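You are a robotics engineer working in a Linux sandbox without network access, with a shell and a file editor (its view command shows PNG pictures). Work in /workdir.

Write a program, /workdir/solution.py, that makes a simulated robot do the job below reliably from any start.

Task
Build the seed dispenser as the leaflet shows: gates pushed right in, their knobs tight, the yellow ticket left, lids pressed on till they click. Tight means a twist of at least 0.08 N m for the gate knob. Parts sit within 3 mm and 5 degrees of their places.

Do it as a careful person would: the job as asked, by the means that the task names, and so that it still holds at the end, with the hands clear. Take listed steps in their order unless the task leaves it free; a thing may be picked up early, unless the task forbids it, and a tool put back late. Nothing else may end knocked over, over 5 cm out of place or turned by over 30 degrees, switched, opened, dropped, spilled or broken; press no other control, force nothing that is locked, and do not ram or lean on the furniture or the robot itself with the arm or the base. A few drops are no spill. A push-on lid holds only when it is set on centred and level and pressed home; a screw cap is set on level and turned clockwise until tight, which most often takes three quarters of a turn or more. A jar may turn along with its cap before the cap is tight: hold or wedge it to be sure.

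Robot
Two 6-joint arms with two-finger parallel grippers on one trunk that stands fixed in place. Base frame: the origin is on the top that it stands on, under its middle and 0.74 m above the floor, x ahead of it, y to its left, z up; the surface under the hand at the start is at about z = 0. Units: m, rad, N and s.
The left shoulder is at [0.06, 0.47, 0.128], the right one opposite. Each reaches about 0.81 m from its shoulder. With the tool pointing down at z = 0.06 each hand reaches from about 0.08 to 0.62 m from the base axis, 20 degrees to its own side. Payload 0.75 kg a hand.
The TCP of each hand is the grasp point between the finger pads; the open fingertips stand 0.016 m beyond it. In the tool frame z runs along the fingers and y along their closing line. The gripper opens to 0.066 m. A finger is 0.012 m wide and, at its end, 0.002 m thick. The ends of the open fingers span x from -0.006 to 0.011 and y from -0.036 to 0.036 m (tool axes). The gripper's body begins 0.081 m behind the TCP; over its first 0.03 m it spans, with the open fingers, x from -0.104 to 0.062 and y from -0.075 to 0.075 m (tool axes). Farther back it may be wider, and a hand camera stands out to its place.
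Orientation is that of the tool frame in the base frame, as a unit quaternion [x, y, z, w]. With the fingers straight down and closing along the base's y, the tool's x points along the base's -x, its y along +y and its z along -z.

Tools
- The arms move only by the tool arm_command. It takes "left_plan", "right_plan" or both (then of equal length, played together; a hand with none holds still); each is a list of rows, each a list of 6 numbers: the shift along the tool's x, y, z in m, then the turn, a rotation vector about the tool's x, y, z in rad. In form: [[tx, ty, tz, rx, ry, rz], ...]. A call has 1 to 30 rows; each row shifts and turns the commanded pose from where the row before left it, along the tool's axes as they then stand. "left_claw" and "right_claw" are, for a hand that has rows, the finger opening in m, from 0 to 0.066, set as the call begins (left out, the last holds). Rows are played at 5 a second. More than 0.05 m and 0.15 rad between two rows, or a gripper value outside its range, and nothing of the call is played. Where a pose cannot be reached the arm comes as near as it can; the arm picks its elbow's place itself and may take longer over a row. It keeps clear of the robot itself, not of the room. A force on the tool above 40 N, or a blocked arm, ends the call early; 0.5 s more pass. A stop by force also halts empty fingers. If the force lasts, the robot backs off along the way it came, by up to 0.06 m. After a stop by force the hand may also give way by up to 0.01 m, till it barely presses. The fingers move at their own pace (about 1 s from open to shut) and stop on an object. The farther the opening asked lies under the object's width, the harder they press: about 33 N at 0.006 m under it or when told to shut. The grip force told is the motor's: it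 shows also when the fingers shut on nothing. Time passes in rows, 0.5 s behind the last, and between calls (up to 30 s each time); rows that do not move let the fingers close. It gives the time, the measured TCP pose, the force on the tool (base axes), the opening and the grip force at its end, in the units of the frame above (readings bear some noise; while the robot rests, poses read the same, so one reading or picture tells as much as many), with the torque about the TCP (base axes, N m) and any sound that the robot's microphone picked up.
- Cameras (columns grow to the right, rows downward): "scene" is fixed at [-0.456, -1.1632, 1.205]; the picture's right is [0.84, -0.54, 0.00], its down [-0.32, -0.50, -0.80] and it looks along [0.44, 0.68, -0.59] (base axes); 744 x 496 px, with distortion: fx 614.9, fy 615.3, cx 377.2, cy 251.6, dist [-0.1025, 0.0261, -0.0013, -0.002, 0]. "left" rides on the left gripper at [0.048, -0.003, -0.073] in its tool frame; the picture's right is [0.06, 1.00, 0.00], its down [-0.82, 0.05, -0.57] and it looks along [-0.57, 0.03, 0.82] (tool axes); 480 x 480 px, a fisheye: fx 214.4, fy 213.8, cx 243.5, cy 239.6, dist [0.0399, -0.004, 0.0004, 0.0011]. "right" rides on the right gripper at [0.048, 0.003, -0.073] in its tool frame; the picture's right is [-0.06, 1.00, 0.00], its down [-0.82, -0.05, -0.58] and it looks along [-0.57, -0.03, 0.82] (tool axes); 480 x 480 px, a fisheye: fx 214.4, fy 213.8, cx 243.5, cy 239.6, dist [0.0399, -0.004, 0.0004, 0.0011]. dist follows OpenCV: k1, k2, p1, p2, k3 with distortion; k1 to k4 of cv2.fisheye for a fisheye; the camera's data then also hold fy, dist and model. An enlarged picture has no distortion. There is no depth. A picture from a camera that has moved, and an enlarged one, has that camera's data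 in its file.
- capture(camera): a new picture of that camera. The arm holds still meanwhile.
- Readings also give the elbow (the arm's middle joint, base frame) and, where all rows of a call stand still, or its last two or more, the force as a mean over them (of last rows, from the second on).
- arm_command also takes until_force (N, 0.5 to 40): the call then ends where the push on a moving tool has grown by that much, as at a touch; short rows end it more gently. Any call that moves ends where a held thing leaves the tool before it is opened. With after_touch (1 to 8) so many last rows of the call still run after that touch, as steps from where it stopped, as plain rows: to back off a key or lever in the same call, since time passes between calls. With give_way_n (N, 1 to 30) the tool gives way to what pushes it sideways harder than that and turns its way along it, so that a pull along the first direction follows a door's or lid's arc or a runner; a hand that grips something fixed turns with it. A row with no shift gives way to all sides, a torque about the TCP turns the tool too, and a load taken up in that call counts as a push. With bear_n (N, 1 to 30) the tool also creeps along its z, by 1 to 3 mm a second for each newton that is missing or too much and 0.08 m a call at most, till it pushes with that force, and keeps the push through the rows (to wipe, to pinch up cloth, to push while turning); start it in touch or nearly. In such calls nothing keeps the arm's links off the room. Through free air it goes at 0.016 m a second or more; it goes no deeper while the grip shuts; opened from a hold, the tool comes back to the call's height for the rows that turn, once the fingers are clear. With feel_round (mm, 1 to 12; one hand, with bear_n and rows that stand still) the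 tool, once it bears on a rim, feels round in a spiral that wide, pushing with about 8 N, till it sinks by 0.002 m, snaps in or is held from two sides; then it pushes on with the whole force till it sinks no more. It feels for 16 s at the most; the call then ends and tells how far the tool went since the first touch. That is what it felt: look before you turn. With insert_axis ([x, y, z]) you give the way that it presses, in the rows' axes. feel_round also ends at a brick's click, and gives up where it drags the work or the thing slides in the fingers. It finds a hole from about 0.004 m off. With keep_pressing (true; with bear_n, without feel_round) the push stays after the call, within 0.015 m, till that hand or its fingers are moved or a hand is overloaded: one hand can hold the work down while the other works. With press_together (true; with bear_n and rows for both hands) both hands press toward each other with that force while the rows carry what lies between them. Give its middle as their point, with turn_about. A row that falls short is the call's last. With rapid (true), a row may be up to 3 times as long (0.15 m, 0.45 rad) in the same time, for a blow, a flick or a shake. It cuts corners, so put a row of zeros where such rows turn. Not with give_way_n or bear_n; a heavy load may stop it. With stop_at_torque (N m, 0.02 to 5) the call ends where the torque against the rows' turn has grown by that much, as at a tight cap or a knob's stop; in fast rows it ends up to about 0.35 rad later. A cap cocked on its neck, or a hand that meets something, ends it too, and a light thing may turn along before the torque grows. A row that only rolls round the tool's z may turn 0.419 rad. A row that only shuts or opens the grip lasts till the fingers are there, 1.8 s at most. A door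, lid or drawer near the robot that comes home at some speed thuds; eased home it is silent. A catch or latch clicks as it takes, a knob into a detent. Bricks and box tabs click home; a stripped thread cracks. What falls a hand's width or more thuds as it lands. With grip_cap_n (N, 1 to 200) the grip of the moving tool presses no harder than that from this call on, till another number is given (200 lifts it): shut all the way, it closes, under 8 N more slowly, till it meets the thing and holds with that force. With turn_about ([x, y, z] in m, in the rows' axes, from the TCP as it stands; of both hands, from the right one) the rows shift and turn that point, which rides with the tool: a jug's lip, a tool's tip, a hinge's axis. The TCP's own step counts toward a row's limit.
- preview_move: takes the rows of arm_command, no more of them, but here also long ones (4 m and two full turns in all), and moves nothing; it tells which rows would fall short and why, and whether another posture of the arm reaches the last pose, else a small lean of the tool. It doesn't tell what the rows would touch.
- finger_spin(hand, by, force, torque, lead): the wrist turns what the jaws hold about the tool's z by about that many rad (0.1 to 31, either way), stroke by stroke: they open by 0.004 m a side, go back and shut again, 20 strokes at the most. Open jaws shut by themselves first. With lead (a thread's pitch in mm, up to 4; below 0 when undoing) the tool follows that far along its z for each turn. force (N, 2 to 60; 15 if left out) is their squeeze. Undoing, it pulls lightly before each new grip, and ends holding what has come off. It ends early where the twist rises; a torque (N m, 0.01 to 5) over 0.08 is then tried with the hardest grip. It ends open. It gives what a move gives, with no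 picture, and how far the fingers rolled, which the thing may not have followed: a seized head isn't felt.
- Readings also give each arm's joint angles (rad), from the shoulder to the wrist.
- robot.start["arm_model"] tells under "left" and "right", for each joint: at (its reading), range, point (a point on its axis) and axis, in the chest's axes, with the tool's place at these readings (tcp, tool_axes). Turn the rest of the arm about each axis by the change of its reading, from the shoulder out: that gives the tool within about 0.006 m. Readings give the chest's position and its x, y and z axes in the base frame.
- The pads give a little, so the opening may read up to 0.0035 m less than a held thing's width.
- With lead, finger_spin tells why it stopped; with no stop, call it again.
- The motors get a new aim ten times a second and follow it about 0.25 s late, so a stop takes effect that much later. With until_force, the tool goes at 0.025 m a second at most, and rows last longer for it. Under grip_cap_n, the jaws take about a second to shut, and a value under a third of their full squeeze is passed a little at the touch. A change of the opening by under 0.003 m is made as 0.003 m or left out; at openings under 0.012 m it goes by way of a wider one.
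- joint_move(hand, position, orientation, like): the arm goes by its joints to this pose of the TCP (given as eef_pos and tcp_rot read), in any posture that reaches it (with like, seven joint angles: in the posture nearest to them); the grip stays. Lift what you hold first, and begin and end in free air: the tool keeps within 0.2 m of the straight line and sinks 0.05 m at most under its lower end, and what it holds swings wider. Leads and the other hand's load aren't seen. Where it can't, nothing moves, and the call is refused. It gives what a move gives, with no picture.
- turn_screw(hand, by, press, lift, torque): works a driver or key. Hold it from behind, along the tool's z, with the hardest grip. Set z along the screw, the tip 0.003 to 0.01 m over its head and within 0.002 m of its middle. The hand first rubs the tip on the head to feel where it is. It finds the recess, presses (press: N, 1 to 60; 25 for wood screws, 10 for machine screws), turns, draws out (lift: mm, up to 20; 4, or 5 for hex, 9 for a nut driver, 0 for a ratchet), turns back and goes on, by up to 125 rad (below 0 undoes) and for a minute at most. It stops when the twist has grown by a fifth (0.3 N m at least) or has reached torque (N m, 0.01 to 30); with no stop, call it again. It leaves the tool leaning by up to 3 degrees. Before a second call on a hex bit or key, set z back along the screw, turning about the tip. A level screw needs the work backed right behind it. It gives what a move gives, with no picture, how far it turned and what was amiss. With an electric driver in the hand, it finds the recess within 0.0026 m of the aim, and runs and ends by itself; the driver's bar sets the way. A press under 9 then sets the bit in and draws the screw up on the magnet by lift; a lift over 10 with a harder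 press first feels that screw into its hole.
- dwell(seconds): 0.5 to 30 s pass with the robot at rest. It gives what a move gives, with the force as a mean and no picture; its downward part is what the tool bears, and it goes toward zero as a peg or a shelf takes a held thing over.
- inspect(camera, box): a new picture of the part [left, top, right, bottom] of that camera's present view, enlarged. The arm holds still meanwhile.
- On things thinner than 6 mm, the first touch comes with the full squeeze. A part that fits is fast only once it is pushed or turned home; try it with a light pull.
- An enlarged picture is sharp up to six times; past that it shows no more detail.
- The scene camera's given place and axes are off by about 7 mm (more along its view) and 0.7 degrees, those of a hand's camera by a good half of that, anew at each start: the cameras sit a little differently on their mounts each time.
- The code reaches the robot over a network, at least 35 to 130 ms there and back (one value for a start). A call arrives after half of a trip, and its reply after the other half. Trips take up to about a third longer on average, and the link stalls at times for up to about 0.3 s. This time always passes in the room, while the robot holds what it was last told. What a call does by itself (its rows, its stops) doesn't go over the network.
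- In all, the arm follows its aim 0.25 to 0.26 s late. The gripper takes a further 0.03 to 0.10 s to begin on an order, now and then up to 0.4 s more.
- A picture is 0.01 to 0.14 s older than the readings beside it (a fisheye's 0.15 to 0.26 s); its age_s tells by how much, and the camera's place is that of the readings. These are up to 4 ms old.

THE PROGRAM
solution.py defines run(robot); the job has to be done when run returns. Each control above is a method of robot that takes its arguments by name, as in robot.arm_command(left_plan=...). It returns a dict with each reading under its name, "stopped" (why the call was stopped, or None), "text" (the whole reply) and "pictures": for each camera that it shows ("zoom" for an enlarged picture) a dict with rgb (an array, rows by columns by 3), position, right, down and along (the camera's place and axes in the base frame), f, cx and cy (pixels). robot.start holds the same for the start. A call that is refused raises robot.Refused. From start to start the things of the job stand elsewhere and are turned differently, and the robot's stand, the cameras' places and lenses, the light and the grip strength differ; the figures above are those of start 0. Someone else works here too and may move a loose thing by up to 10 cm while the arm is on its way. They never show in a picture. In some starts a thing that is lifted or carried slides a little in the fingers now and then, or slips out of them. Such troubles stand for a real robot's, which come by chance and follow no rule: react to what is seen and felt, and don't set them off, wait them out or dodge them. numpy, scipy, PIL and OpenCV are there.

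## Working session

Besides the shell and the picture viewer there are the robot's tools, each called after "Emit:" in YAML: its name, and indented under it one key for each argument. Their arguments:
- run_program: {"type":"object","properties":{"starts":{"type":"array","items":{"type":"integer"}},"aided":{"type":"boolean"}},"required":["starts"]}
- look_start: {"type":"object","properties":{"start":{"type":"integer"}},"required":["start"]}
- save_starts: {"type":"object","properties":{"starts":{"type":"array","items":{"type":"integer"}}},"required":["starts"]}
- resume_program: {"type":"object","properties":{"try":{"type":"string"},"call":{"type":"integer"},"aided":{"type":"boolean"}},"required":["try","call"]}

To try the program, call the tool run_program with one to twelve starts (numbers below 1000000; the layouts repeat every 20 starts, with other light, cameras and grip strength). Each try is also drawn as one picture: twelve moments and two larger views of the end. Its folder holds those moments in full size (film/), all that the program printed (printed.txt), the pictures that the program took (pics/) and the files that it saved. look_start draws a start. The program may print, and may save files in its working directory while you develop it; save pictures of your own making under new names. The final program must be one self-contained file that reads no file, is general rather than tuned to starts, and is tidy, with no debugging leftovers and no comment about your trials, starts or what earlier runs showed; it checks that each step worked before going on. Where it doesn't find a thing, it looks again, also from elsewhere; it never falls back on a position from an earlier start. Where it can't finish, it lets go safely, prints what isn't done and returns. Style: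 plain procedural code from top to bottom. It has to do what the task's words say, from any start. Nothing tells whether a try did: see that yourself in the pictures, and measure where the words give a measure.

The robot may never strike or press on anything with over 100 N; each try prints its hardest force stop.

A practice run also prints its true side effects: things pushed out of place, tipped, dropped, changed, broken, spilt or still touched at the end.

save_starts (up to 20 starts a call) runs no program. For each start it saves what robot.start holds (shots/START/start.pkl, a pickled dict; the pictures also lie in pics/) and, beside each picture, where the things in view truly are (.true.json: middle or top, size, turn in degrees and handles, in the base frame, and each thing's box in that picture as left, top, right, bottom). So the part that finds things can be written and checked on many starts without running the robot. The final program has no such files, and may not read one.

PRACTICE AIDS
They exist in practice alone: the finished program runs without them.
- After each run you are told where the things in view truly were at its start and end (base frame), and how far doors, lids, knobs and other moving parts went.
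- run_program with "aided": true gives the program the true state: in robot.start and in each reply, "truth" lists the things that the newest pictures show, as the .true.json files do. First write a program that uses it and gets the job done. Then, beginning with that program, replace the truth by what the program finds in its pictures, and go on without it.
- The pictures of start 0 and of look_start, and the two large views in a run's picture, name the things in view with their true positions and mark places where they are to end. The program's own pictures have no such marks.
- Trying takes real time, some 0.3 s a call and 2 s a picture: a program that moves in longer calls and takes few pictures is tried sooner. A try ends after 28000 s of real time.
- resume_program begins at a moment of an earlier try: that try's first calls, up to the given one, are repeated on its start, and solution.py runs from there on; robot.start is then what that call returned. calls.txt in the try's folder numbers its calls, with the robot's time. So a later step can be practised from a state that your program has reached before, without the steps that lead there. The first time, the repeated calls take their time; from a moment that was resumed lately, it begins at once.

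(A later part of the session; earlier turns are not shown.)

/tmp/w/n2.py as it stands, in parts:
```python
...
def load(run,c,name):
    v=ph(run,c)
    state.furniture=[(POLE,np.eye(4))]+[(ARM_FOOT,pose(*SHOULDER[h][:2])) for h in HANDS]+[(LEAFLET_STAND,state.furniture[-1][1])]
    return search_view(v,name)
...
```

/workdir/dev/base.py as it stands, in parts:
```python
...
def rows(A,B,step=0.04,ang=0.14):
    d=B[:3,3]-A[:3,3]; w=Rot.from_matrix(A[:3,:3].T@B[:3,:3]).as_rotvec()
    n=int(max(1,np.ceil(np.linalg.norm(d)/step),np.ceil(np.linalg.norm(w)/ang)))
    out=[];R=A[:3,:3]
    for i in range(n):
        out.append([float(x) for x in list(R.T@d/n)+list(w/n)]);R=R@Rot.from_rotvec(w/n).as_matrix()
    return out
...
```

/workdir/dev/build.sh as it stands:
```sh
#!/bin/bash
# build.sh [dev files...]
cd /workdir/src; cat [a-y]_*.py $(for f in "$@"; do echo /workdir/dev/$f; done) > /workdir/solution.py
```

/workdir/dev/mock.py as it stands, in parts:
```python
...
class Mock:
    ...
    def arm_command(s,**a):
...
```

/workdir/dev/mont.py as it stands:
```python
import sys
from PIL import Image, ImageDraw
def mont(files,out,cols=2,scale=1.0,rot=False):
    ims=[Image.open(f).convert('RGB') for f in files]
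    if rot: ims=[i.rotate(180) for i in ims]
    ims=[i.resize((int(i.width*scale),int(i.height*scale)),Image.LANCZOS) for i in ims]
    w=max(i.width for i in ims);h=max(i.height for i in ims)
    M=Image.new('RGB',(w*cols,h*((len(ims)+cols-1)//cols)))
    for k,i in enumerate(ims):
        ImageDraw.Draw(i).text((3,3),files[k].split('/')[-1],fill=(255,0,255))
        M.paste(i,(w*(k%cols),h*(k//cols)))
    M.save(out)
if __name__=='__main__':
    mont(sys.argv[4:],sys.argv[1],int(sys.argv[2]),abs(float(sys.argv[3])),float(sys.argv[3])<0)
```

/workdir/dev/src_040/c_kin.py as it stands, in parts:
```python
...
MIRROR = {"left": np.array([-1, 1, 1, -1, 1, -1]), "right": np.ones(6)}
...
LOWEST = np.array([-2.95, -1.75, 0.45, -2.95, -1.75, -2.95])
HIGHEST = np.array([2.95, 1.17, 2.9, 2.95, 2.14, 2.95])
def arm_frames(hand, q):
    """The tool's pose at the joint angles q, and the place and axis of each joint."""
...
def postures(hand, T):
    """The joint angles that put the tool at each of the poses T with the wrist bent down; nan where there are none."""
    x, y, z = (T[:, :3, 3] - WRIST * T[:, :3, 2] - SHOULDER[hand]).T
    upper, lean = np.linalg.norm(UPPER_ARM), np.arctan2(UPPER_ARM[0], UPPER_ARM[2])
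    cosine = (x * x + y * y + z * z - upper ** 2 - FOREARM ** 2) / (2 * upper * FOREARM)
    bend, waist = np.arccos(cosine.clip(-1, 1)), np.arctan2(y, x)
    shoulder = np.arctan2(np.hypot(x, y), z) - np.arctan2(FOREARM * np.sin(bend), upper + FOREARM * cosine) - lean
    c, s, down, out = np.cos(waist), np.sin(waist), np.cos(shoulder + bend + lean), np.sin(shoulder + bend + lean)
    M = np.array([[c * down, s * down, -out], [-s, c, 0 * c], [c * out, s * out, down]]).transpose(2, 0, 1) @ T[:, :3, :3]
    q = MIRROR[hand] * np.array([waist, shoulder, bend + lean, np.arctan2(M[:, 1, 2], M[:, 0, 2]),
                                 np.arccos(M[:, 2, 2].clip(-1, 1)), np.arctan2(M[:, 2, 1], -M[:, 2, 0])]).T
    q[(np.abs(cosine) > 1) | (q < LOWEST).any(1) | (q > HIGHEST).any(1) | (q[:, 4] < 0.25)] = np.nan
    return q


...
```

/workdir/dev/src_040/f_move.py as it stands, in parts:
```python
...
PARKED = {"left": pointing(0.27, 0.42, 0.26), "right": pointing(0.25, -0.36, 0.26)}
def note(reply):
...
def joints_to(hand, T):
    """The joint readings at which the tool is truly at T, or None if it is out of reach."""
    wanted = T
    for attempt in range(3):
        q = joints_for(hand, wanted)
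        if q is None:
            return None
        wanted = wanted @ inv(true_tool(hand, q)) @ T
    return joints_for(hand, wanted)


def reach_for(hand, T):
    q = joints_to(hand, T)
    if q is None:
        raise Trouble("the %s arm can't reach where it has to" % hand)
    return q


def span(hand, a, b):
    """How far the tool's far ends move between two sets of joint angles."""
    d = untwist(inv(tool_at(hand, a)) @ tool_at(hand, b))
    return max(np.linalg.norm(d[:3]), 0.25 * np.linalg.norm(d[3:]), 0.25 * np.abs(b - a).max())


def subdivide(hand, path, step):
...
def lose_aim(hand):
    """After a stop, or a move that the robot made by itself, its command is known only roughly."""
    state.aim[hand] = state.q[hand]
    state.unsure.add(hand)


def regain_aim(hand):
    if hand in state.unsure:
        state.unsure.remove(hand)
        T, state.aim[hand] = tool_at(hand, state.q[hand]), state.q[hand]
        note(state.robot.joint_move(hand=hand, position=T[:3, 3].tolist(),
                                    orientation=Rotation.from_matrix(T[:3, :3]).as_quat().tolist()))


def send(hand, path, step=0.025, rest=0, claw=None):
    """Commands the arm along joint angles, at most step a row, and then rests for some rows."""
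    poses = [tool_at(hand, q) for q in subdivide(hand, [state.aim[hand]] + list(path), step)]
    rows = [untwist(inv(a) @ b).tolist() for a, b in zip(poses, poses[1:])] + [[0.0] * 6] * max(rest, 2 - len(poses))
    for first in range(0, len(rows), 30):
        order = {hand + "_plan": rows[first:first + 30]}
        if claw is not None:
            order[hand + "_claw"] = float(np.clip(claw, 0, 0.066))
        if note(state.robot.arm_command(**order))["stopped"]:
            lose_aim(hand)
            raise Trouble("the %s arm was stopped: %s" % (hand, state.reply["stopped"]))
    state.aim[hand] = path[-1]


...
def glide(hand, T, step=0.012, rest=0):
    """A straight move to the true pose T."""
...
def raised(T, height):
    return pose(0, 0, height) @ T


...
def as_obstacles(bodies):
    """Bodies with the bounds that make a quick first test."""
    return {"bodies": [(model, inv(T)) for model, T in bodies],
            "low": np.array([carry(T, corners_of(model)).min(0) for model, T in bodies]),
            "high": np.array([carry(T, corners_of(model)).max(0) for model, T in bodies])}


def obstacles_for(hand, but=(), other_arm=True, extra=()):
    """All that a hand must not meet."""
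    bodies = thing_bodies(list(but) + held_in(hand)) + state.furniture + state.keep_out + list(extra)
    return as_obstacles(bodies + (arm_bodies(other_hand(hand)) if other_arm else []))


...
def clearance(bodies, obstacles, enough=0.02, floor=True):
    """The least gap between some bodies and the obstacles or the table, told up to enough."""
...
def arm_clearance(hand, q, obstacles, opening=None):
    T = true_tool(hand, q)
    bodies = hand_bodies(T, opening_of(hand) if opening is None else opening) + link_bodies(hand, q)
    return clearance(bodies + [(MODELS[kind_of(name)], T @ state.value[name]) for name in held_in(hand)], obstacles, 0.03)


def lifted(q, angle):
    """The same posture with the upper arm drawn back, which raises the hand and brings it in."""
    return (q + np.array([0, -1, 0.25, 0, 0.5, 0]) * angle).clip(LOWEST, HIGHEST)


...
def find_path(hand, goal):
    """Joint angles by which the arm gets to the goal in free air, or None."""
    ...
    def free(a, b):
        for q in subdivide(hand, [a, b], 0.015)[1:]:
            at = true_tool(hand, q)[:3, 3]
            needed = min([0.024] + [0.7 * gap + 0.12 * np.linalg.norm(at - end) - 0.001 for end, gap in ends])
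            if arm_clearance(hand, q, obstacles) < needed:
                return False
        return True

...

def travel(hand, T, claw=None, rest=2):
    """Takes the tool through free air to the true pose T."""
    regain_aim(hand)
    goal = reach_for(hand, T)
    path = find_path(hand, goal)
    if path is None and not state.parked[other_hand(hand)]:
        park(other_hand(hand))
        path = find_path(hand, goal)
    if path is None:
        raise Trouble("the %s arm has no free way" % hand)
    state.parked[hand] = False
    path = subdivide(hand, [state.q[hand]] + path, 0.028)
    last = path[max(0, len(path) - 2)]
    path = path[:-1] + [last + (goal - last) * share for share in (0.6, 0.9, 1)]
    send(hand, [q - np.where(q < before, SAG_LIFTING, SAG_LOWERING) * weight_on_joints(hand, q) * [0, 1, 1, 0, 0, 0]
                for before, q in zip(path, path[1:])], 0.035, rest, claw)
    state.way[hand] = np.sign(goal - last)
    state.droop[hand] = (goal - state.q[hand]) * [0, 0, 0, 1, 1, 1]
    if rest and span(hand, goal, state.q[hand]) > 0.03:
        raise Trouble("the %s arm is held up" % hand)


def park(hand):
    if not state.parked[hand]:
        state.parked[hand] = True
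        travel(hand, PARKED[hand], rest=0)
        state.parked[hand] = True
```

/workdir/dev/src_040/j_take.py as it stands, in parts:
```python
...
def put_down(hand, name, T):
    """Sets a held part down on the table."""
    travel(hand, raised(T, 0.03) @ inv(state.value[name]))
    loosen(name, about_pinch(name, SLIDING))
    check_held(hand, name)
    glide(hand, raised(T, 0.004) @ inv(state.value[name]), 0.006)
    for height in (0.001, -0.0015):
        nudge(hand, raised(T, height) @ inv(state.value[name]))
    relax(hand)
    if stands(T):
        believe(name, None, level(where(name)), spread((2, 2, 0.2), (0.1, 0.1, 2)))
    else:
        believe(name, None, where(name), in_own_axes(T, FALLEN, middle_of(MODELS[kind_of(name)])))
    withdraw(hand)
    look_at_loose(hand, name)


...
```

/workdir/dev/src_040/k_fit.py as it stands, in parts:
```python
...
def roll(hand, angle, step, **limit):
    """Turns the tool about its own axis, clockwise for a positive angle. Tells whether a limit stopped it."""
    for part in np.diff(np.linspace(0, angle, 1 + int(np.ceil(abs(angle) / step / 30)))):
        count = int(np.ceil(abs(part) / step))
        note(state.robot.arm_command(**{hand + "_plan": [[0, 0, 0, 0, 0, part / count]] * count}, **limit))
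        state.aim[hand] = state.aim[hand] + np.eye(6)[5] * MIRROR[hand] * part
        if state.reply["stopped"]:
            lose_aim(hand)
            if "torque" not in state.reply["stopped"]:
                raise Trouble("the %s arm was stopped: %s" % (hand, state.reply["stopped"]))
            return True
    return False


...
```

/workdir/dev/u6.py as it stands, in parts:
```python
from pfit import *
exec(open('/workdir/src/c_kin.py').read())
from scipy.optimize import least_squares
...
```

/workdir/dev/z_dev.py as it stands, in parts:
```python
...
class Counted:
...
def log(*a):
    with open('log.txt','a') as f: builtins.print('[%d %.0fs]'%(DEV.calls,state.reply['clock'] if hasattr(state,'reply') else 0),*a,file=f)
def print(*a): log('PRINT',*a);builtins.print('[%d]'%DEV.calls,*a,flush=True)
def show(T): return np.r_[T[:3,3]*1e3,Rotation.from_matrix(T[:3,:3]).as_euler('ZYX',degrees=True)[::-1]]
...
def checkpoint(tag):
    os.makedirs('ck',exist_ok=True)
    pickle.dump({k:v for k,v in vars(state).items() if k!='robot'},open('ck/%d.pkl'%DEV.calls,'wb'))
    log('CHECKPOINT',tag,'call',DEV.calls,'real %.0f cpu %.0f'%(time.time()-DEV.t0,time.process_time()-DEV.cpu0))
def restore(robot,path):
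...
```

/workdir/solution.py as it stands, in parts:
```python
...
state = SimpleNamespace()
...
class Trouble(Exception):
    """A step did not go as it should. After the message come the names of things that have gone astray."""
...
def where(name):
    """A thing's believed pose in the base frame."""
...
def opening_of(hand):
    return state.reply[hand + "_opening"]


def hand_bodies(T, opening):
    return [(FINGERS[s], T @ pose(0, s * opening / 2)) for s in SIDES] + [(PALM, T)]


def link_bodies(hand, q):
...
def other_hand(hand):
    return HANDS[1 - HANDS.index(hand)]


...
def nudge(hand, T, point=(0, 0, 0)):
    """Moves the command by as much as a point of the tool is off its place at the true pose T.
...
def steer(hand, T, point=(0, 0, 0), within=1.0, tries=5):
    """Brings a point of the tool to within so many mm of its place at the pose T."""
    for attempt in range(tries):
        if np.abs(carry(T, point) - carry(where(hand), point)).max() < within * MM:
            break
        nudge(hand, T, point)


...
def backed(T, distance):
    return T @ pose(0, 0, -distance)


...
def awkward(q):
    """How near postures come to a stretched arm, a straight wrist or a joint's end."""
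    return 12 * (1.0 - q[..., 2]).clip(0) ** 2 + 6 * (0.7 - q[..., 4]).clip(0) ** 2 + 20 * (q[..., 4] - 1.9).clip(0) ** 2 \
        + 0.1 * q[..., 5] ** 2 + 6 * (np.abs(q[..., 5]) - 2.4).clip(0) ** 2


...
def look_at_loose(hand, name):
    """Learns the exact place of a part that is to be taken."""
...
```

```bash
cd /workdir; python - <<'E'
import re
def sub(f,a,b):
    s=open(f).read(); assert s.count(a)==1,(f,a,s.count(a)); open(f,'w').write(s.replace(a,b))
sub('src/c_kin.py','''    q[(np.abs(cosine) > 1) | (q < LOWEST).any(1) | (q > HIGHEST).any(1) | (q[:, 4] < 0.25)] = np.nan
''','''    q[(np.abs(cosine) > 1) | (q < LOWEST).any(1) | (q > HIGHEST).any(1) | (q[:, 4] < 0.25) | (np.hypot(x, y) < 0.08)] = np.nan
''')
sub('src/f_move.py','''def send(hand, path, step=0.025, rest=0, claw=None):''','''def play(hand, rows, **settings):
    """Plays some rows. Tells whether a limit on the torque ended them; any other stop is trouble."""
    reply = note(state.robot.arm_command(**{hand + "_plan": rows}, **settings))
    if reply["stopped"] or "out of reach" in reply["text"]:
        lose_aim(hand)
        if "stop_at_torque" not in settings or "torque" not in str(reply["stopped"]):
            raise Trouble("the %s arm was stopped: %s" % (hand, reply["stopped"] or "out of reach"))
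    return bool(reply["stopped"])


def send(hand, path, step=0.025, rest=0, claw=None):''')
sub('src/f_move.py','''        order = {hand + "_plan": rows[first:first + 30]}
        if claw is not None:
            order[hand + "_claw"] = float(np.clip(claw, 0, 0.066))
        if note(state.robot.arm_command(**order))["stopped"]:
            lose_aim(hand)
            raise Trouble("the %s arm was stopped: %s" % (hand, state.reply["stopped"]))
''','''        play(hand, rows[first:first + 30], **({} if claw is None else {hand + "_claw": float(np.clip(claw, 0, 0.066))}))
''')
sub('src/k_fit.py','''        note(state.robot.arm_command(**{hand + "_plan": [[0, 0, 0, 0, 0, part / count]] * count}, **limit))
        state.aim[hand] = state.aim[hand] + np.eye(6)[5] * MIRROR[hand] * part
        if state.reply["stopped"]:
            lose_aim(hand)
            if "torque" not in state.reply["stopped"]:
                raise Trouble("the %s arm was stopped: %s" % (hand, state.reply["stopped"]))
            return True
''','''        if play(hand, [[0, 0, 0, 0, 0, part / count]] * count, **limit):
            return True
        state.aim[hand] = state.aim[hand] + np.eye(6)[5] * MIRROR[hand] * part
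''')
sub('src/f_move.py','''def lifted(q, angle):''','''def is_folded(hand, q):
    """Whether a posture has the hand at the arm's own upper link, or the wrist over the waist's axis, where the arm can't be steered."""
    T, places, _ = arm_frames(hand, q)
    outward = np.array([np.cos(q[0]), MIRROR[hand][0] * np.sin(q[0]), 0])
    return (places[3] - places[0]) @ outward < 0.06 \\
        or q[2] > 2 and clearance(hand_bodies(T, 0.066), as_obstacles(link_bodies(hand, q)[:1]), 0.04, False) < 0.03


def lifted(q, angle):''')
sub('src/f_move.py','''            if arm_clearance(hand, q, obstacles) < needed:''','''            if arm_clearance(hand, q, obstacles) < needed or is_folded(hand, q):''')
sub('src/f_move.py','''def travel(hand, T, claw=None, rest=2):
    """Takes the tool through free air to the true pose T."""
    regain_aim(hand)
    goal = reach_for(hand, T)
    path = find_path(hand, goal)
    if path is None and not state.parked[other_hand(hand)]:
        park(other_hand(hand))
        path = find_path(hand, goal)
    if path is None:
        raise Trouble("the %s arm has no free way" % hand)
    state.parked[hand] = False
    path = subdivide(hand, [state.q[hand]] + path, 0.028)
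''','''def make_way(hand, goal):
    """A path to the goal. Where there is none, the other arm gets out of the way and this one rises from between things."""
    for attempt in range(4):
        path = find_path(hand, goal)
        if path is not None:
            return path
        obstacles, higher = obstacles_for(hand), [joints_to(hand, raised(where(hand), 0.01 * k)) for k in range(1, 5)]
        needed = min(0.005, arm_clearance(hand, state.q[hand], obstacles) - 0.002)
        if not state.parked[other_hand(hand)]:
            park(other_hand(hand))
        elif all(q is not None and arm_clearance(hand, q, obstacles) > needed for q in higher):
            glide(hand, raised(where(hand), 0.04), 0.008, rest=2)
        else:
            break
    raise Trouble("the %s arm has no free way" % hand)


def travel(hand, T, claw=None, rest=2):
    """Takes the tool through free air to the true pose T."""
    regain_aim(hand)
    goal = reach_for(hand, T)
    path = make_way(hand, goal)
    state.parked[hand] = False
    path = subdivide(hand, [state.q[hand]] + path, 0.028)
''')
sub('src/f_move.py','''    state.way[hand] = np.sign(goal - last)
    state.droop[hand] = (goal - state.q[hand]) * [0, 0, 0, 1, 1, 1]
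    if rest and span(hand, goal, state.q[hand]) > 0.03:
        raise Trouble("the %s arm is held up" % hand)
''','''    if span(hand, goal, state.q[hand]) > 0.03:
        lose_aim(hand)
        raise Trouble("the %s arm is held up" % hand)
    state.way[hand] = np.sign(goal - last)
    state.droop[hand] = (goal - state.q[hand]) * [0, 0, 0, 1, 1, 1]
''')
sub('src/j_take.py','''    """Sets a held part down on the table."""
''','''    """Sets a held part down on the table."""
    park(other_hand(hand))
''')
E
python - <<'E'
import pickle,glob,numpy as np,sys
sys.path.insert(0,'/workdir')
import solution as S
v=[]
for f in sorted(glob.glob('/workdir/runs/040*/moves.pkl')):
    if 'start84' in f: continue
    for r in pickle.load(open(f,'rb')):
        v.append(S.span(r[1],r[3],r[4]))
print(np.percentile(v,[50,90,99,99.9,100]))
E
grep -n "rest=0" src/*.py; sed -n 1,200p dev/z_dev.py | head -150
```

```text
[0.01 0.02 0.03 0.03 0.04]
src/f_move.py:77:def send(hand, path, step=0.025, rest=0, claw=None):
src/f_move.py:133:def glide(hand, T, step=0.012, rest=0):
src/f_move.py:310:        travel(hand, PARKED[hand], rest=0)
# ================================================================ dev instrumentation
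import time, pickle, os, traceback
from PIL import Image
np.set_printoptions(precision=2,suppress=True,linewidth=200)
DEV=SimpleNamespace(calls=0,shots=[],t0=time.time(),cpu0=time.process_time(),moves=[],n=0,verbose=False)
U6=np.array([1e3,1e3,1e3,1/DEG,1/DEG,1/DEG])
class Counted:
    def __init__(s,r): s.r=r; s.start=r.start; s.Refused=r.Refused
    def __getattr__(s,k):
        f=getattr(s.r,k)
        def g(**a):
            DEV.calls+=1; r=f(**a)
            if k!='inspect':
                extra=[l for l in r['text'].split('\n') if not l.startswith(('clock','left_','right_','chest','left joints','right joints','truth'))]
                if extra: log('   >',k,' | '.join(extra)[:400])
            return r
        return g
import builtins
def log(*a):
    with open('log.txt','a') as f: builtins.print('[%d %.0fs]'%(DEV.calls,state.reply['clock'] if hasattr(state,'reply') else 0),*a,file=f)
def print(*a): log('PRINT',*a);builtins.print('[%d]'%DEV.calls,*a,flush=True)
def show(T): return np.r_[T[:3,3]*1e3,Rotation.from_matrix(T[:3,:3]).as_euler('ZYX',degrees=True)[::-1]]
def draw(view,model,T,label,prior=None):
    im=(255*(view['rgb']/255.)**.75).astype(np.uint8)[::-1,::-1].copy()
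    C=where(view['hand']+' camera') if 'eye0' not in view else view['eye0']
    for P,col in ((prior,(0,255,255)),(T,(255,0,0))):
        if P is None: continue
        s=sight(view,model,inv(C)@P)
        for x,y in np.round(479-s['uv']).astype(int)[::1 if P is T else 4]: im[y,x]=col
    cv2.putText(im,label,(3,14),0,.45,(255,0,255),1)
    DEV.n+=1;os.makedirs('ov',exist_ok=True);Image.fromarray(im).save('ov/%04d_%d.jpg'%(DEV.n,DEV.calls),quality=92)
_accept=accept
def accept(view,name,found,floor,centre):
    d=untwist(inv(where(name))@found['pose']);sd=np.sqrt(np.diag(relative(name,view['hand']+' camera')[1]))
    log('  accept #%d'%DEV.n,view['hand'][0],name,'m=%.2f n=%d'%(found['match'],found['count']),'d',(d*U6).round(1),'sd',(sd*U6).round(1))
    _accept(view,name,found,floor,centre)
_sense=sense
def sense(view,names,*a,**k):
    DEV.last=None;m=_sense(view,names,*a,**k)
    if not m: log('  NO MATCH #%d'%DEV.n,view['hand'][0],names[:2],DEV.last)
    return m
_fit_in=fit_in
def fit_in(view,model,T,cov,blockers,start=None):
    f=_fit_in(view,model,T,cov,blockers,start)
    DEV.last=(round(f['match'],2),f['count'])
    if not getattr(DEV,'quiet',0) and start is not T: draw(view,model,f['pose'],'%d %s m=%.2f n=%d'%(DEV.n+1,view['hand'],f['match'],f['count']),T)
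    return f
_guesses=guesses
def guesses(view,model,*a):
    DEV.quiet=1;r=_guesses(view,model,*a);DEV.quiet=0
    log('  guesses',['%.2f@%d,%d,%d'%(f['match'],*show(f['pose'])[[0,1,5]]) for f in r])
    if r: draw(view,model,r[0]['pose'],'%d sweep %.2f'%(DEV.n+1,r[0]['match']))
    return r
_send=send
def send(hand,path,*a,**k):
    q0=state.q[hand];_send(hand,path,*a,**k)
    if DEV.verbose and hand=='left' and DEV.verbose[0] in state.parent:
        s=DEV.verbose
        if state.parent[s[0]]==hand and not getattr(DEV,'screw',0): o=offset_from(*s);log('    mv go %.1f aside %s turn %s F %s M %s e %s op %.1f'%(o[0]*1e3,(o[1]*1e3).round(1),(o[2]/DEG).round(1),state.reply[hand+'_force'],state.reply[hand+'_moment'],((state.aim[hand]-state.q[hand])/DEG).round(1),opening_of(hand)*1e3))
    DEV.moves.append((DEV.calls,hand,q0,state.q[hand],state.aim[hand],state.reply[hand+'_force'],state.reply[hand+'_moment']))
def report():
    for n in state.slot:
        if n=='probe': continue
        v=state.value[n];sd=np.sqrt(np.diag(state.cov)[state.slot[n]])
        if v.ndim==1: print('  ',n.ljust(14),v/DEG,sd/DEG)
        else: print('  ',n.ljust(14),str(state.parent[n]).ljust(9),show(v).round(1),(sd*U6).round(1))
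def checkpoint(tag):
    os.makedirs('ck',exist_ok=True)
    pickle.dump({k:v for k,v in vars(state).items() if k!='robot'},open('ck/%d.pkl'%DEV.calls,'wb'))
    log('CHECKPOINT',tag,'call',DEV.calls,'real %.0f cpu %.0f'%(time.time()-DEV.t0,time.process_time()-DEV.cpu0))
def restore(robot,path):
    vars(state).update(pickle.load(open(path,'rb')));state.robot=robot
    for k,v in dict(way={h:np.zeros(6) for h in HANDS},droop={h:np.zeros(6) for h in HANDS},furniture=[(POLE,np.eye(4))],astray=set(),unsure=set(),clicked=False,grip={},doubts=[],keep_out=[],tickets={1:'ticket 1',-1:'ticket 2'}).items(): vars(state).setdefault(k,v)
    state.furniture=[(POLE,np.eye(4))]+[(ARM_FOOT,pose(*SHOULDER[h][:2])) for h in HANDS]+[(LEAFLET_STAND,U) for m,U in state.furniture[1:] if m['high'][0]>.25]
    if not state.mounted: state.mounted={('foot',0):'foot'}
    for (k,s),n in state.mounted.items():
        if k in('bracket','spout'): state.value[n]=seat_for(k,s).pose
    for h in HANDS:
        for n in held_in(h): loosen(n,spread(1.5,1.5))
    DEV.calls=int(os.path.basename(path)[:-4]);note(robot.start)
def finish():
    pickle.dump(DEV.moves,open('moves.pkl','wb'));print('END mounted',len(state.mounted)-1,'real %.0f cpu %.0f'%(time.time()-DEV.t0,time.process_time()-DEV.cpu0))
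def wrap(fname,before=None,after=None):
    f=globals()[fname]
    def g(*a,**k):
        if before: before(*a,**k)
        r=f(*a,**k)
        if after: after(r,*a,**k)
        return r
    globals()[fname]=g
def gdesc(g):
    T=g.tool@inv(PINCH);return 'grip %s yaw %d tilt %d'%((T[:3,3]*1e3).round(),round(np.degrees(np.arctan2(T[1,1],T[0,1]))-90+180)%360-180,round(np.degrees(np.arccos(-T[2,2]))))
def osum(name,seat):
    o=offset_from(name,seat);return 'go %.1f aside %s turn %s'%(o[0]*1e3,(o[1]*1e3).round(1),(o[2]/DEG).round(1))
wrap('grasp',lambda h,n,g,t:log('GRASP',h,n,gdesc(g),show(where(n)).round()),lambda r,h,n,g,t:log('  opening %.1f'%(opening_of(h)*1e3),'grip',state.reply[h+'_gripper_force']))
wrap('check_held',None,lambda r,h,n:log('  in hand',show(PINCH@state.value[n]@state.grip[h].tool@inv(PINCH)).round(1)))
wrap('make_room',lambda n,g:log('MAKE ROOM',n))
wrap('put_down',lambda h,n,T:log('PUT',h,n,show(T).round()))
def _inst(h,n,s): DEV.verbose=(n,s);checkpoint('holding '+n)
wrap('install',_inst)
wrap('look_at_joint',None,lambda r,n,s:log('  LOOK',n,r,osum(n,s)))
wrap('has_entered',None,lambda r,n,s,*a:log('ENTER',n,r,osum(n,s)) if is_near(n,s) else 0)
wrap('mount',lambda s:log('STEP',s.kind,s.side),lambda r,s:checkpoint('done %s %d'%(s.kind,s.side)))
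wrap('survey',None,lambda r:(log('TICKETS',state.tickets),checkpoint('survey')))
wrap('sits_right',None,lambda r,n,s,*a:log('  SITS',n,r,a,'proud %.1f'%(1e3*((carry(inv(short_of(s,0))@where(n),corners_of(MODELS[kind_of(n)]))-corners_of(MODELS[kind_of(n)]))@s.out).max()),osum(n,s)))
def _scr(*a): DEV.screw=1
def _scr2(*a): DEV.screw=0
wrap('screw_on',_scr,_scr2)
wrap('roll',None,lambda r,h,a,s,**k:log('    roll %.2f'%a,r,osum(*DEV.verbose),'Mz',state.reply[h+'_moment'][2]) if a>0 else 0)
def _ph(v,*a,**k):
    DEV.view=v
    os.makedirs('ph',exist_ok=True)
    pickle.dump(({k:v for k,v in vars(state).items() if k not in('robot','reply')},{k:x for k,x in state.reply.items() if k!='pictures'},{k:x for k,x in v.items() if k not in('tone',)}),open('ph/%d.pkl'%DEV.calls,'wb'))
wrap('photograph',None,_ph)
def _bel(n,p,v,c):
    if n in state.things and state.parent.get(n)==p and p is not None and getattr(DEV,'tog',0): log('  SHIFTED',n,(untwist(inv(state.value[n])@v)*U6).round(1))
wrap('believe',_bel)
def _t1(*a): DEV.tog=1
def _t0(*a): DEV.tog=0
wrap('sense_together',_t1,_t0)
wrap('recover',lambda *a:(log('RECOVER',{h:(held_in(h),opening_of(h)) for h in HANDS},state.astray),checkpoint('trouble')))
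wrap('search',None,lambda r,n,a,*k:log('SEARCH',n,show(a)[[0,1,5]].round(),'left',r))
def _sf(r,v,n,a,reach,lean):
    m=body_of(with_contents(n))
    log('STRAY #%d'%(DEV.n+1),n,show(a)[[0,1,5]].round(),reach,['%.2f/%.2f %s %s'%(f['match'],f['merit'],(carry(f['pose'],middle_of(m))*1e3).round(),show(f['pose'])[3:].round()) for f in r[:3]])
    if r: draw(dict(v,eye0=v['eye']),m,r[0]['pose'],'%d stray %.2f'%(DEV.n+1,r[0]['merit']))
wrap('examine',None,lambda r,*a:log('EXAMINE',r))
wrap('stray_fits',None,_sf)
wrap('support_for',None,lambda r,v,n,T:log('  support',n,'%.0f'%r))
wrap('push_gate',lambda s:(log('PUSH GATE',s.side),setattr(DEV,'verbose',False)))
wrap('find_again',lambda n:log('FIND AGAIN',n,show(where(n)).round()),lambda r,n:(log('FOUND',n,show(where(n)).round()),checkpoint('found '+n)))
wrap('plan_moves',None,lambda r,n,*a:log('  PLAN',n,'%.1f'%r.cost,*((r.hand,gdesc(r.grip) if hasattr(r.grip,'tilt') else 'held',r.last) if r.cost<np.inf else ()),'cpu %.0f'%(time.process_time()-DEV.cpu0)))
_run,_start_beliefs,_survey=run,start_beliefs,survey
def steps(robot,ck,last=99):
    robot=Counted(robot)
    globals()['LEAFLET']=LEAFLET[:last] if isinstance(last,int) else last
    if ck:
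        globals()['start_beliefs']=lambda r:restore(r,ck)
        globals()['survey']=lambda:recover() if getattr(DEV,'rec',0) else None
    try: _run(robot)
    except Exception as e: log(traceback.format_exc());print('ENDED BY',repr(e))
    finish()
```

```bash
cd /workdir; python - <<'E'
def sub(f,a,b):
    s=open(f).read(); assert s.count(a)==1,(f,a,s.count(a)); open(f,'w').write(s.replace(a,b))
sub('src/f_move.py','def travel(hand, T, claw=None, rest=2):','def travel(hand, T, claw=None):')
sub('src/f_move.py','0.035, rest, claw)','0.035, 2, claw)')
sub('src/f_move.py','travel(hand, PARKED[hand], rest=0)','travel(hand, PARKED[hand])')
sub('src/f_move.py','''< needed or is_folded(hand, q):''','''< needed or is_folded(hand, q) and not is_folded(hand, start):''')
sub('src/i_plan.py','''        if q is None:
            return np.inf
        bodies''','''        if q is None or is_folded(hand, q):
            return np.inf
        bodies''')
E
grep -n "travel(" src/*.py | grep rest; dev/lg.sh 040_start91 105 200 200 | grep -v accept | head -50; ls runs/040_start91 runs/040_start91/ck; cat dev/drop.py; cat dev/x1.py; cat dev/ov.sh
```

```text
[109 129s]   LOOK panel 1 True go 0.5 aside [-0.1 -0.   0. ] turn [-0.   0.1  0. ]
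[109 129s]   SITS panel 1 True () proud 0.6 go 0.5 aside [-0.1 -0.   0. ] turn [-0.   0.1  0. ]
[109 129s] CHECKPOINT done panel -1 call 109 real 249 cpu 14
[109 129s] STEP panel 1
[109 129s]   PLAN panel 2 0.1 left grip [ 0.  0. 98.] yaw 0 tilt 0 True cpu 14
[110 137s] GRASP left panel 2 grip [ 0.  0. 98.] yaw 0 tilt 0 [425. 470.   6.   0.  -0.  38.]
[112 141s]   support panel 2 127
[114 143s]   support panel 2 133
[120 149s]   opening 11.3 grip 27.6
[122 151s]   in hand [-0.4 -0.  -0.1 -0.2  0.4 -0.1]
[122 151s] CHECKPOINT holding panel 2 call 122 real 279 cpu 15
[123 151s]    > arm_command stopped in row 6 (left hand): the held thing left the tool; the commanded pose is now the measured one
[123 153s] PRINT Trouble: the left arm was stopped: stopped in row 6 (left hand): the held thing left the tool; the commanded pose is now the measured one.
[123 153s] RECOVER {'left': (['panel 2'], 0.0), 'right': ([], 0.066)} set()
[123 153s] CHECKPOINT trouble call 123 real 282 cpu 15
[125 155s]     mv go 35.9 aside [ 40.  108.6   0. ] turn [ 0.3  0.3 18.8] F [1.5, -0.1, 1.1] M [0.06, 0.13, 0.0] e [-0.  -0.7 -0.4  0.3 -0.1  0.2] op 0.0
[126 156s]     mv go 35.9 aside [ 40.3 108.4   0. ] turn [ 0.3  0.2 18.8] F [1.4, -0.3, 0.0] M [0.06, 0.07, -0.04] e [-0.  -0.7 -0.5  0.3 -0.   0.2] op 0.0
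[132 162s] FIND AGAIN panel 2 [413. 336.   0.   0.   0.  15.]
[134 165s]   NO MATCH #96 l ['rack', 'ticket 1'] (np.float64(0.29), 526)
[134 165s]   NO MATCH #99 l ['hopper 1'] (np.float64(0.24), 964)
[134 165s] STRAY #100 panel 2 [413. 336.  15.] 0.12 ['0.45/0.41 [486. 376.   4.] [89. -5. 47.]', '0.46/0.38 [489. 373.   3.] [  87.    5. -132.]', '0.38/0.38 [480. 373.  20.] [90.  3. 48.]']
[136 169s] STRAY #102 panel 2 [486. 376.  15.] 0.04 ['0.62/0.62 [486. 377.  17.] [  89.  -15. -134.]', '0.62/0.62 [486. 377.  17.] [-89.  15.  46.]', '0.62/0.62 [486. 377.  17.] [ -91.  -15. -134.]']
[138 177s] STRAY #104 panel 2 [486. 376.  15.] 0.04 ['0.70/0.70 [486. 377.  18.] [  89.  -15. -134.]', '0.70/0.70 [486. 377.  18.] [ -91.  -15. -134.]', '0.70/0.70 [486. 377.  18.] [91. 15. 46.]']
[138 177s] EXAMINE True
[138 177s] FOUND panel 2 [526. 338.  17. -89.  15.  46.]
[138 177s] CHECKPOINT found panel 2 call 138 real 325 cpu 27
[138 177s] STEP panel 1
[138 177s]   PLAN panel 2 inf cpu 28
[138 177s] MAKE ROOM panel 2
[138 177s]   PLAN panel 2 inf cpu 28
[138 177s]   PLAN panel 2 inf cpu 28
[138 177s]   PLAN panel 2 inf cpu 28
[138 177s]   PLAN panel 2 inf cpu 28
[138 177s] PRINT Trouble: no hand can take the panel.
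[138 177s] RECOVER {'left': ([], 0.066), 'right': ([], 0.066)} {'panel 2'}
[138 177s] CHECKPOINT trouble call 138 real 325 cpu 28
[143 188s] FIND AGAIN panel 2 [526. 338.  17. -89.  15.  46.]
[145 192s] STRAY #111 panel 2 [486. 377.  46.] 0.12 ['0.45/0.45 [604. 301.  76.] [ 2. 12. 76.]', '0.54/0.45 [491. 375.  -2.] [88.  1. 46.]', '0.54/0.45 [491. 375.  -2.] [  92.   -1. -134.]']
[147 196s] STRAY #113 panel 2 [604. 301.  46.] 0.04 ['0.25/0.24 [561. 261.  18.] [89. -4.  8.]', '0.26/0.23 [559. 269.  31.] [  71.    6. -171.]', '0.26/0.22 [559. 277.  18.] [-95.   8.   7.]']
[147 196s] EXAMINE False
[149 202s] STRAY #115 panel 2 [491. 375.  46.] 0.04 ['0.63/0.63 [486. 376.  17.] [-89.  15.  46.]', '0.63/0.63 [486. 376.  17.] [  89.  -15. -134.]', '0.63/0.63 [486. 376.  17.] [ -91.  -15. -134.]']
[151 210s] STRAY #117 panel 2 [491. 375.  46.] 0.04 ['0.70/0.70 [485. 376.  18.] [90. 15. 46.]', '0.69/0.69 [485. 376.  18.] [ -90.  -16. -134.]', '0.69/0.69 [485. 376.  18.] [  90.  -16. -134.]']
[151 210s] EXAMINE True
[151 210s] FOUND panel 2 [445. 415.  18.  90.  16.  46.]
[151 210s] CHECKPOINT found panel 2 call 151 real 387 cpu 45
[151 210s] STEP panel 1
[151 210s]   PLAN panel 2 inf cpu 45
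[151 210s] MAKE ROOM panel 2
[151 210s]   PLAN panel 2 inf cpu 45
[151 210s]   PLAN panel 2 inf cpu 45
runs/040_start91:
calls.txt
ck
film
film.png
log.txt
moves.pkl
ov
ph
pics
printed.txt
solution.py

runs/040_start91/ck:
109.pkl
122.pkl
123.pkl
138.pkl
151.pkl
166.pkl
177.pkl
188.pkl
199.pkl
210.pkl
221.pkl
65.pkl
78.pkl

DEV.dropped=set();DEV.armed=None;DEV.rng=None
def rng():
    if DEV.rng is None: DEV.rng=np.random.default_rng(int(abs(where('foot')[0,3])*1e6))
    return DEV.rng
def _arm(r,hand,name,*a):
    DEV.armed=None
    if name not in DEV.dropped and rng().random()<DROP.get(kind_of(name),0): DEV.armed=(hand,name)
wrap('take',None,_arm)
_send1=send
def send(hand,path,step=0.025,rest=0,claw=None):
    if DEV.armed and DEV.armed[0]==hand and step==0.035:
        name=DEV.armed[1];DEV.armed=None
        k=int(rng().integers(3,8))
        if len(path)>k+1 and state.parent[name]==hand:
            DEV.dropped.add(name)
            _send1(hand,path[:k],step);_send1(hand,path[k:k+2],step,2,min(.066,opening_of(hand)+.01))
            log('DROPPED',name,'from',show(where(name)).round(),'opening',opening_of(hand))
            glide(hand,backed(where(hand),.03));set_claw(hand,0.0)
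            raise Trouble('forced drop of '+name)
    return _send1(hand,path,step,rest,claw)
NAMES={'foot':'dispenser foot','bracket':'bin bracket','pan':'spill pan','grid':'spill grid','panel':'side panel','spout':'spout housing','gate':'slide gate','hopper':'seed hopper','pane':'hopper pane','ticket':'ticket'}
def truth_of(n):
    t=state.robot.capture(camera='scene').get('truth',[]);c=carry(where(n),middle_of(MODELS[kind_of(n)]))
    return c,sorted([x for x in t if 'centre' in x and x['name'].endswith(NAMES.get(kind_of(n),'?'))],key=lambda x:np.linalg.norm(np.array(x['centre'])-c))
def _truth(r,n):
    c,t=truth_of(n)
    log('TRUTH',n,(c*1e3).round(),'tilt %d'%np.degrees(np.arccos(where(n)[2,2].clip(-1,1))),'yaw %d'%(yaw_of(where(n))-90),[{k:v for k,v in x.items() if k in('centre','yaw','tilt')} for x in t[:1]])
wrap('find_again',None,_truth)
def _pull(r,h,n,s):
    d=rng().uniform(0,.008);log('PULL %.1f'%(d*1e3));glide(h,pose(-d)@where(h),.003,rest=1);relax(h);state.value[s.holder]=pose(-d/2)@state.value[s.holder]
wrap('screw_on',None,_pull)
def _gt(s):
    g=state.mounted['gate',s.side];a,b=truth_of(g)[1],truth_of(s.holder)[1]
    if a and b: log('GATE TRUTH out %.1f'%(1e3*(np.subtract(b[0]['centre'],a[0]['centre'])@where(s.holder)[:3,0])-22))
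_pg=push_gate
def push_gate(s):
    if s.side==1 and ('lid',1) not in state.mounted: return
    _gt(s);_pg(s);_gt(s)
import sys;sys.path.insert(0,'/workdir/dev')
from ph import *
from PIL import Image
ims=[]
for a in sys.argv[1:]:
    run,c=a.split(':');v=ph(run,int(c));ims.append((255*(v['rgb']/255)**.8).astype(np.uint8)[::-1,::-1])
while len(ims)%4 and len(ims)>4: ims.append(ims[0]*0)
Image.fromarray(np.vstack([np.hstack(ims[i:i+4]) for i in range(0,len(ims),4)])).save('/tmp/a.png')
#!/bin/bash
# ov.sh run cols scale n1 n2 ...
r=$(ls -d /workdir/runs/$1*|head -1); c=$2; s=$3; shift 3; rm -f /tmp/a.png
python /workdir/dev/mont.py /tmp/a.png $c $s $(for n in "$@"; do ls $r/ov/$(printf %04d $n)_*; done)
```

```bash
cd /workdir; dev/ov.sh 040_start91 3 1 100 102 104; cat src/h_stray.py
```

```text
# ---------------------------------------------------------------- finding what has fallen or been moved

ANYHOW, FALLEN = spread(20, 15), spread((4, 4, 6), (6, 6, 4))
KNOCKED = spread((3, 3, 0.01), (0.01, 0.01, 4))


def silhouette(view, bodies):
    """The pixels that some bodies cover."""
    mask = np.zeros(view["tone"].shape[:2], np.uint8)
    for model, T in bodies:
        for corners in model["solids"]:
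            X = carry(inv(view["eye"]) @ T, corners)
            if (X[:, 2] > 0.01).mean() > 0.4:
                X[:, 2] = X[:, 2].clip(0.01)
                cv2.fillConvexPoly(mask, cv2.convexHull(project(view, X).clip(-3000, 3000).astype(np.int32)), 1)
    return mask > 0


def grown(mask, pixels):
    return cv2.dilate(mask.astype(np.uint8), cv2.getStructuringElement(cv2.MORPH_ELLIPSE, (2 * pixels + 1,) * 2)) > 0


def table_in(view):
    """The pixels that show the part of the table that is worked on, if nothing is in the way."""
    v, u = np.indices(view["tone"].shape[:2])
    rays = np.dstack([u - view["cx"], v - view["cy"], np.full(u.shape, view["f"])]) @ view["eye"][:3, :3].T
    places = view["eye"][:2, 3] + rays[..., :2] * view["eye"][2, 3] / (-rays[..., 2:]).clip(1e-3)
    return (np.abs(places - [0.36, 0.05]) < [0.42, 0.6]).all(2)


def search_view(view, name):
    """Readies a picture for the search for a thing. It tells where bare table should show and where that has a strange
    colour instead. Edges count for less on bare table, and where known things account for them."""
    group = with_contents(name)
    anchor(view, group, 6)
    view = dict(placed(view), bodies=bodies_before(view, group), wooden=kind_of(name) in WOODEN)
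    known, glaring = grown(silhouette(view, view["bodies"]), 4), view["rgb"][..., 0] > 251
    bare = table_in(view) & ~known & ~glaring
    tones = cv2.GaussianBlur(np.log(view["rgb"].astype(np.float32) + 10), (0, 0), 1.2)
    warmth, tint = tones @ np.float32([1, 0, -1]), tones @ np.float32([1, -2, 1])
    wood, cast = (np.percentile(warmth[bare], 65), np.median(tint[bare])) if bare.any() else (0.0, 0.0)
    like_wood = (warmth > 0.45 * wood) & (warmth < wood + 0.6) & (np.abs(tint - cast) < 0.12)
    strange = grown(~grown(~bare | like_wood, 2), 2)
    weight = np.where(view["wooden"] | glaring | grown(strange, 8), 1, np.where(known, 0.7, 0.3)).astype(np.float32)
    weight[silhouette(view, state.furniture)] *= 0.5
    for model, T in thing_bodies(group):
        for u, v in gather([view], model, T, in_the_way(view["eye"][:3, 3], model, T, view["bodies"]))[0]["uv"]:
            cv2.circle(weight, (round(u), round(v)), 3, 0.2, -1)
    blobs = cv2.connectedComponents(grown(strange, 3).astype(np.uint8))[1] * strange
    return dict(view, bare=bare, blobs=blobs, unexplained=weight, around=as_obstacles(thing_bodies(group) + state.furniture))


def covers_blobs(view, model, T):
    """How well a model's outline agrees with the blobs of strange colour that it touches, from 0 to 1."""
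    outline = silhouette(view, [(model, T)])
    hit = outline & (view["blobs"] > 0)
    missed = np.isin(view["blobs"], np.unique(view["blobs"][hit])) & grown(outline, 25) & ~outline
    return (hit.sum() + 0.06 * outline.sum()) / ((outline & view["bare"]).sum() + missed.sum() + 0.1 * outline.sum() + 1)


def stray_fit(view, model, T, cov):
    """A fit whose merit also tells whether it suits the colours, and whether it neither floats nor sinks into anything."""
    found = fit([view], model, T, cov, in_the_way(view["eye"][:3, 3], model, T, view["bodies"]))
    colour = 0 if view["wooden"] else covers_blobs(view, model, found["pose"]) - 0.8
    gap = abs(clearance([(model, found["pose"])], view["around"]))
    return dict(found, merit=merit_of(found, view, model) + 0.3 * colour - 12 * np.clip(gap - 0.003, 0, 0.02))


def stray_fits(view, name, around, reach, leaning):
    """Fits of a thing near a pose in each way that it may lie, also on other things. The best come first."""
    kind, model, kept = kind_of(name), body_of(with_contents(name)), []
    lies = [raised(T, height) for T in resting_poses(kind) for height in (0, 0.02)] + (leaning_poses(kind) if leaning else [])
    likely = sweep(view, model, [around @ T for T in lies], reach, 180 if kind in TOPPLED else 90, step_for(model))
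    fits = [stray_fit(view, model, T, in_own_axes(T, FALLEN, middle_of(model))) for T in islice(likely, 24)]
    for found in sorted(fits, key=lambda found: -found["merit"]):
        if all(apart(model, found["pose"], other["pose"]) > 0.003 for other in kept):
            kept.append(found)
    return kept[:6]


def look_near(name, around, reach, attempt):
    """A picture of the table near a pose, by a hand that is free if there is one within reach."""
    size, hand = radius_of(body_of(with_contents(name))), nearer_hand(around[:3, 3])
    hand = other_hand(hand) if held_in(hand) and abs(around[1, 3]) < 0.2 else hand
    park(other_hand(hand))
    view = look_over(around[:3, 3], reach + 0.8 * size, 2 * size, attempt, hand, 0.27)
    return view and search_view(view, name)


def look_from_aside(name, T, first):
    """One more picture of a thing that seems to lie at T, from well away from where the first was taken."""
    hand, model = first["hand"], body_of(with_contents(name))

    def worth(tool):
        eye = carry(tool, state.value[hand + " camera"][:3, 3])
        shown = shown_share(eye, model, T, thing_bodies(with_contents(name)) + state.furniture)
        return shown + min(0.4, 3 * np.linalg.norm(eye - first["eye"][:3, 3]))

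    travel(hand, max(viewpoints(hand, carry(T, middle_of(model)), 0.1 + 2 * radius_of(model), 35) + [where(hand)], key=worth))
    return search_view(photograph(hand, carry(T, corners_of(model)), 0.2), name)


def examine(name, around, attempt):
    """Looks closely from two sides at a place where a thing may lie. Tells whether it is there."""
    def on_both(T, views):
        fits = [stray_fit(view, model, T, spread(2.5, 2)) for view in views]
        return {"pose": fits[-1]["pose"], "merit": np.mean([found["merit"] for found in fits])}

    kind, model = kind_of(name), body_of(with_contents(name))
    first = look_near(name, around, 0.03, attempt)
    fits = stray_fits(first, name, around, 0.04, True) if first else []
    if not fits or fits[0]["merit"] < LIKENESS[kind] - 0.25:
        return False
    views = [first, look_from_aside(name, fits[0]["pose"], first)]
    fits += stray_fits(views[1], name, around, 0.04, True)
    best = max((on_both(found["pose"], views) for found in fits), key=lambda found: found["merit"])
    best = max([best] + [on_both(best["pose"] @ turned, views) for turned in LOOKALIKES.get(kind, ())], key=lambda found: found["merit"])
    if best["merit"] < LIKENESS[kind] - 0.13:
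        return False
    T = best["pose"]
    flat = T[2, 2] > np.cos(4 * DEG) and abs(T[2, 3]) < 0.004
    believe(name, None, level(T) if flat else T, spread((3, 3, 0.2), (0.1, 0.1, 3)) if flat else spread(2, 2))
    sense(views[1], with_contents(name), spread(0.5, 0.5))
    return True


def find_again(name):
    """Searches outward for a thing from where it was last, and makes sure of it from close by."""
    middle, tried = middle_of(body_of(with_contents(name))), []
    start = level(where(name) @ pose(*middle))
    for other in state.things:
        if state.parent[other] is None and other != "foot" and np.linalg.norm((where(other) - start)[:2, 3]) < 0.15:
            loosen(other, in_own_axes(where(other), KNOCKED, (0, 0, 0)))
    for attempt, around in enumerate(outward_from(start)):
        view = look_near(name, around, 0.12, attempt if attempt < 2 else 0)
        for found in stray_fits(view, name, around, 0.12, False) if view else ():
            at = carry(found["pose"], middle)[:2]
            if found["merit"] > 0.35 * LIKENESS[kind_of(name)] and all(np.linalg.norm(at - other) > 0.03 for other in tried):
                tried.append(at)
                believe(name, None, found["pose"], ANYHOW)
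                if examine(name, pose(*at, 0, yaw_of(start)), attempt % 2):
                    return
        if attempt == 0:
            tried.clear()
    believe(name, None, start @ pose(*-middle * [1, 1, 0]), ANYHOW)
    raise Trouble("can't find the " + kind_of(name))
```

View /tmp/a.png

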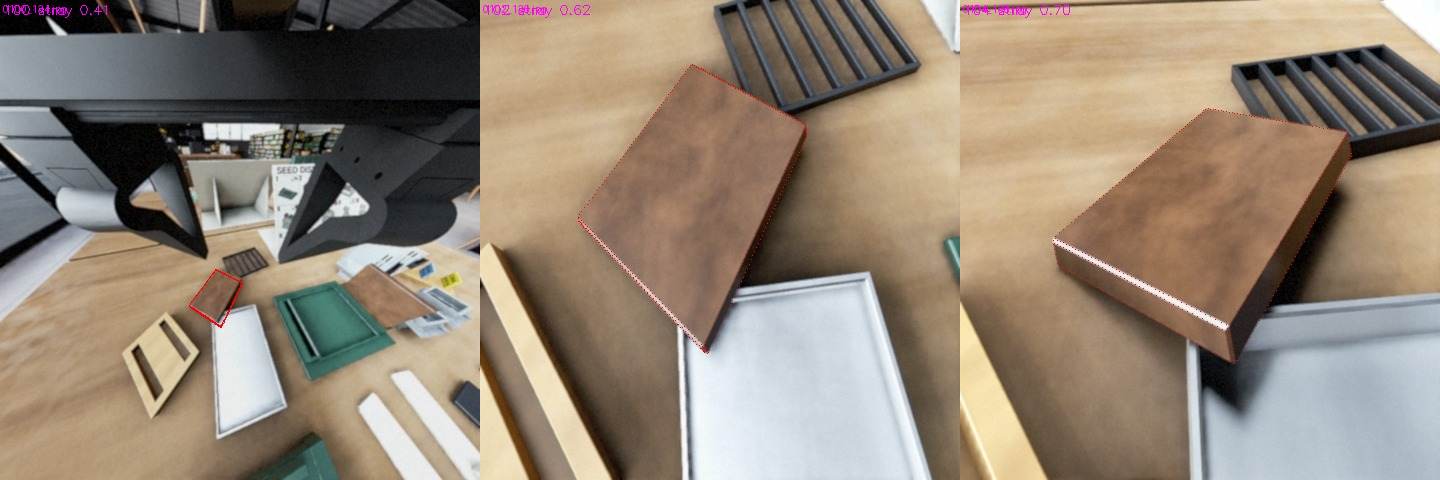

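```bash
cd /workdir; cat > dev/main.py <<'E'
def run(robot):
    robot=Counted(robot);restore(robot,'/workdir/runs/040_start91/ck/138.pkl')
    n='panel 2';hand='left'
    T=where(n)
    best=[]
    for sx in (1,-1):
        for z0,sz in ((0,1),(.112,-1)):
            corner=np.array([sx*.045,0,z0]);inward=np.array([-sx,0,sz])/2**.5
            up=np.array([0,1.,0])*np.sign(T[2,1])
            for f in (1,-1):
                G=np.eye(4);G[:3,2]=-up;G[:3,0]=inward*f;G[:3,1]=np.cross(G[:3,2],G[:3,0])
                G[:3,3]=corner+inward*.011+up*(.0163-.004)-G[:3,0]*.004
                tool=T@G
                q=joints_to(hand,tool)
                if q is None: continue
                ob=obstacles_for(hand,[n])
                c=clearance(hand_bodies(tool,.05),ob)
                log(sx,z0,f,show(tool),c,awkward(q))
                best.append((awkward(q)-200*min(c,.004),G))
    G=min(best,key=lambda b:b[0])[1]
    goal=lambda d:backed(where(n)@G,d)
    travel(hand,goal(.06),claw=.052);look_at_loose(hand,n)
    glide(hand,goal(.03),rest=2);look_at_loose(hand,n)
    nudge(hand,goal(.024));nudge(hand,goal(.019));glide(hand,goal(.003),.006);steer(hand,goal(0),within=1,tries=3)
    checkpoint('at corner')
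    robot.capture(camera='left')
    note(robot.arm_command(left_plan=[[0]*6]*3,left_claw=0.0,grip_cap_n=6))
    for k in range(6):
        send(hand,[state.aim[hand]]);log('op',opening_of(hand),state.reply['left_gripper_force'])
    robot.capture(camera='left')
    glide(hand,raised(where(hand),.03),.005,rest=2);log('op',opening_of(hand))
    robot.capture(camera='left')
    glide(hand,raised(where(hand),.05),.005,rest=2);log('op',opening_of(hand))
    robot.capture(camera='left')
E
dev/build.sh z_dev.py main.py; python -m py_compile solution.py
```

```text
(no output)
```

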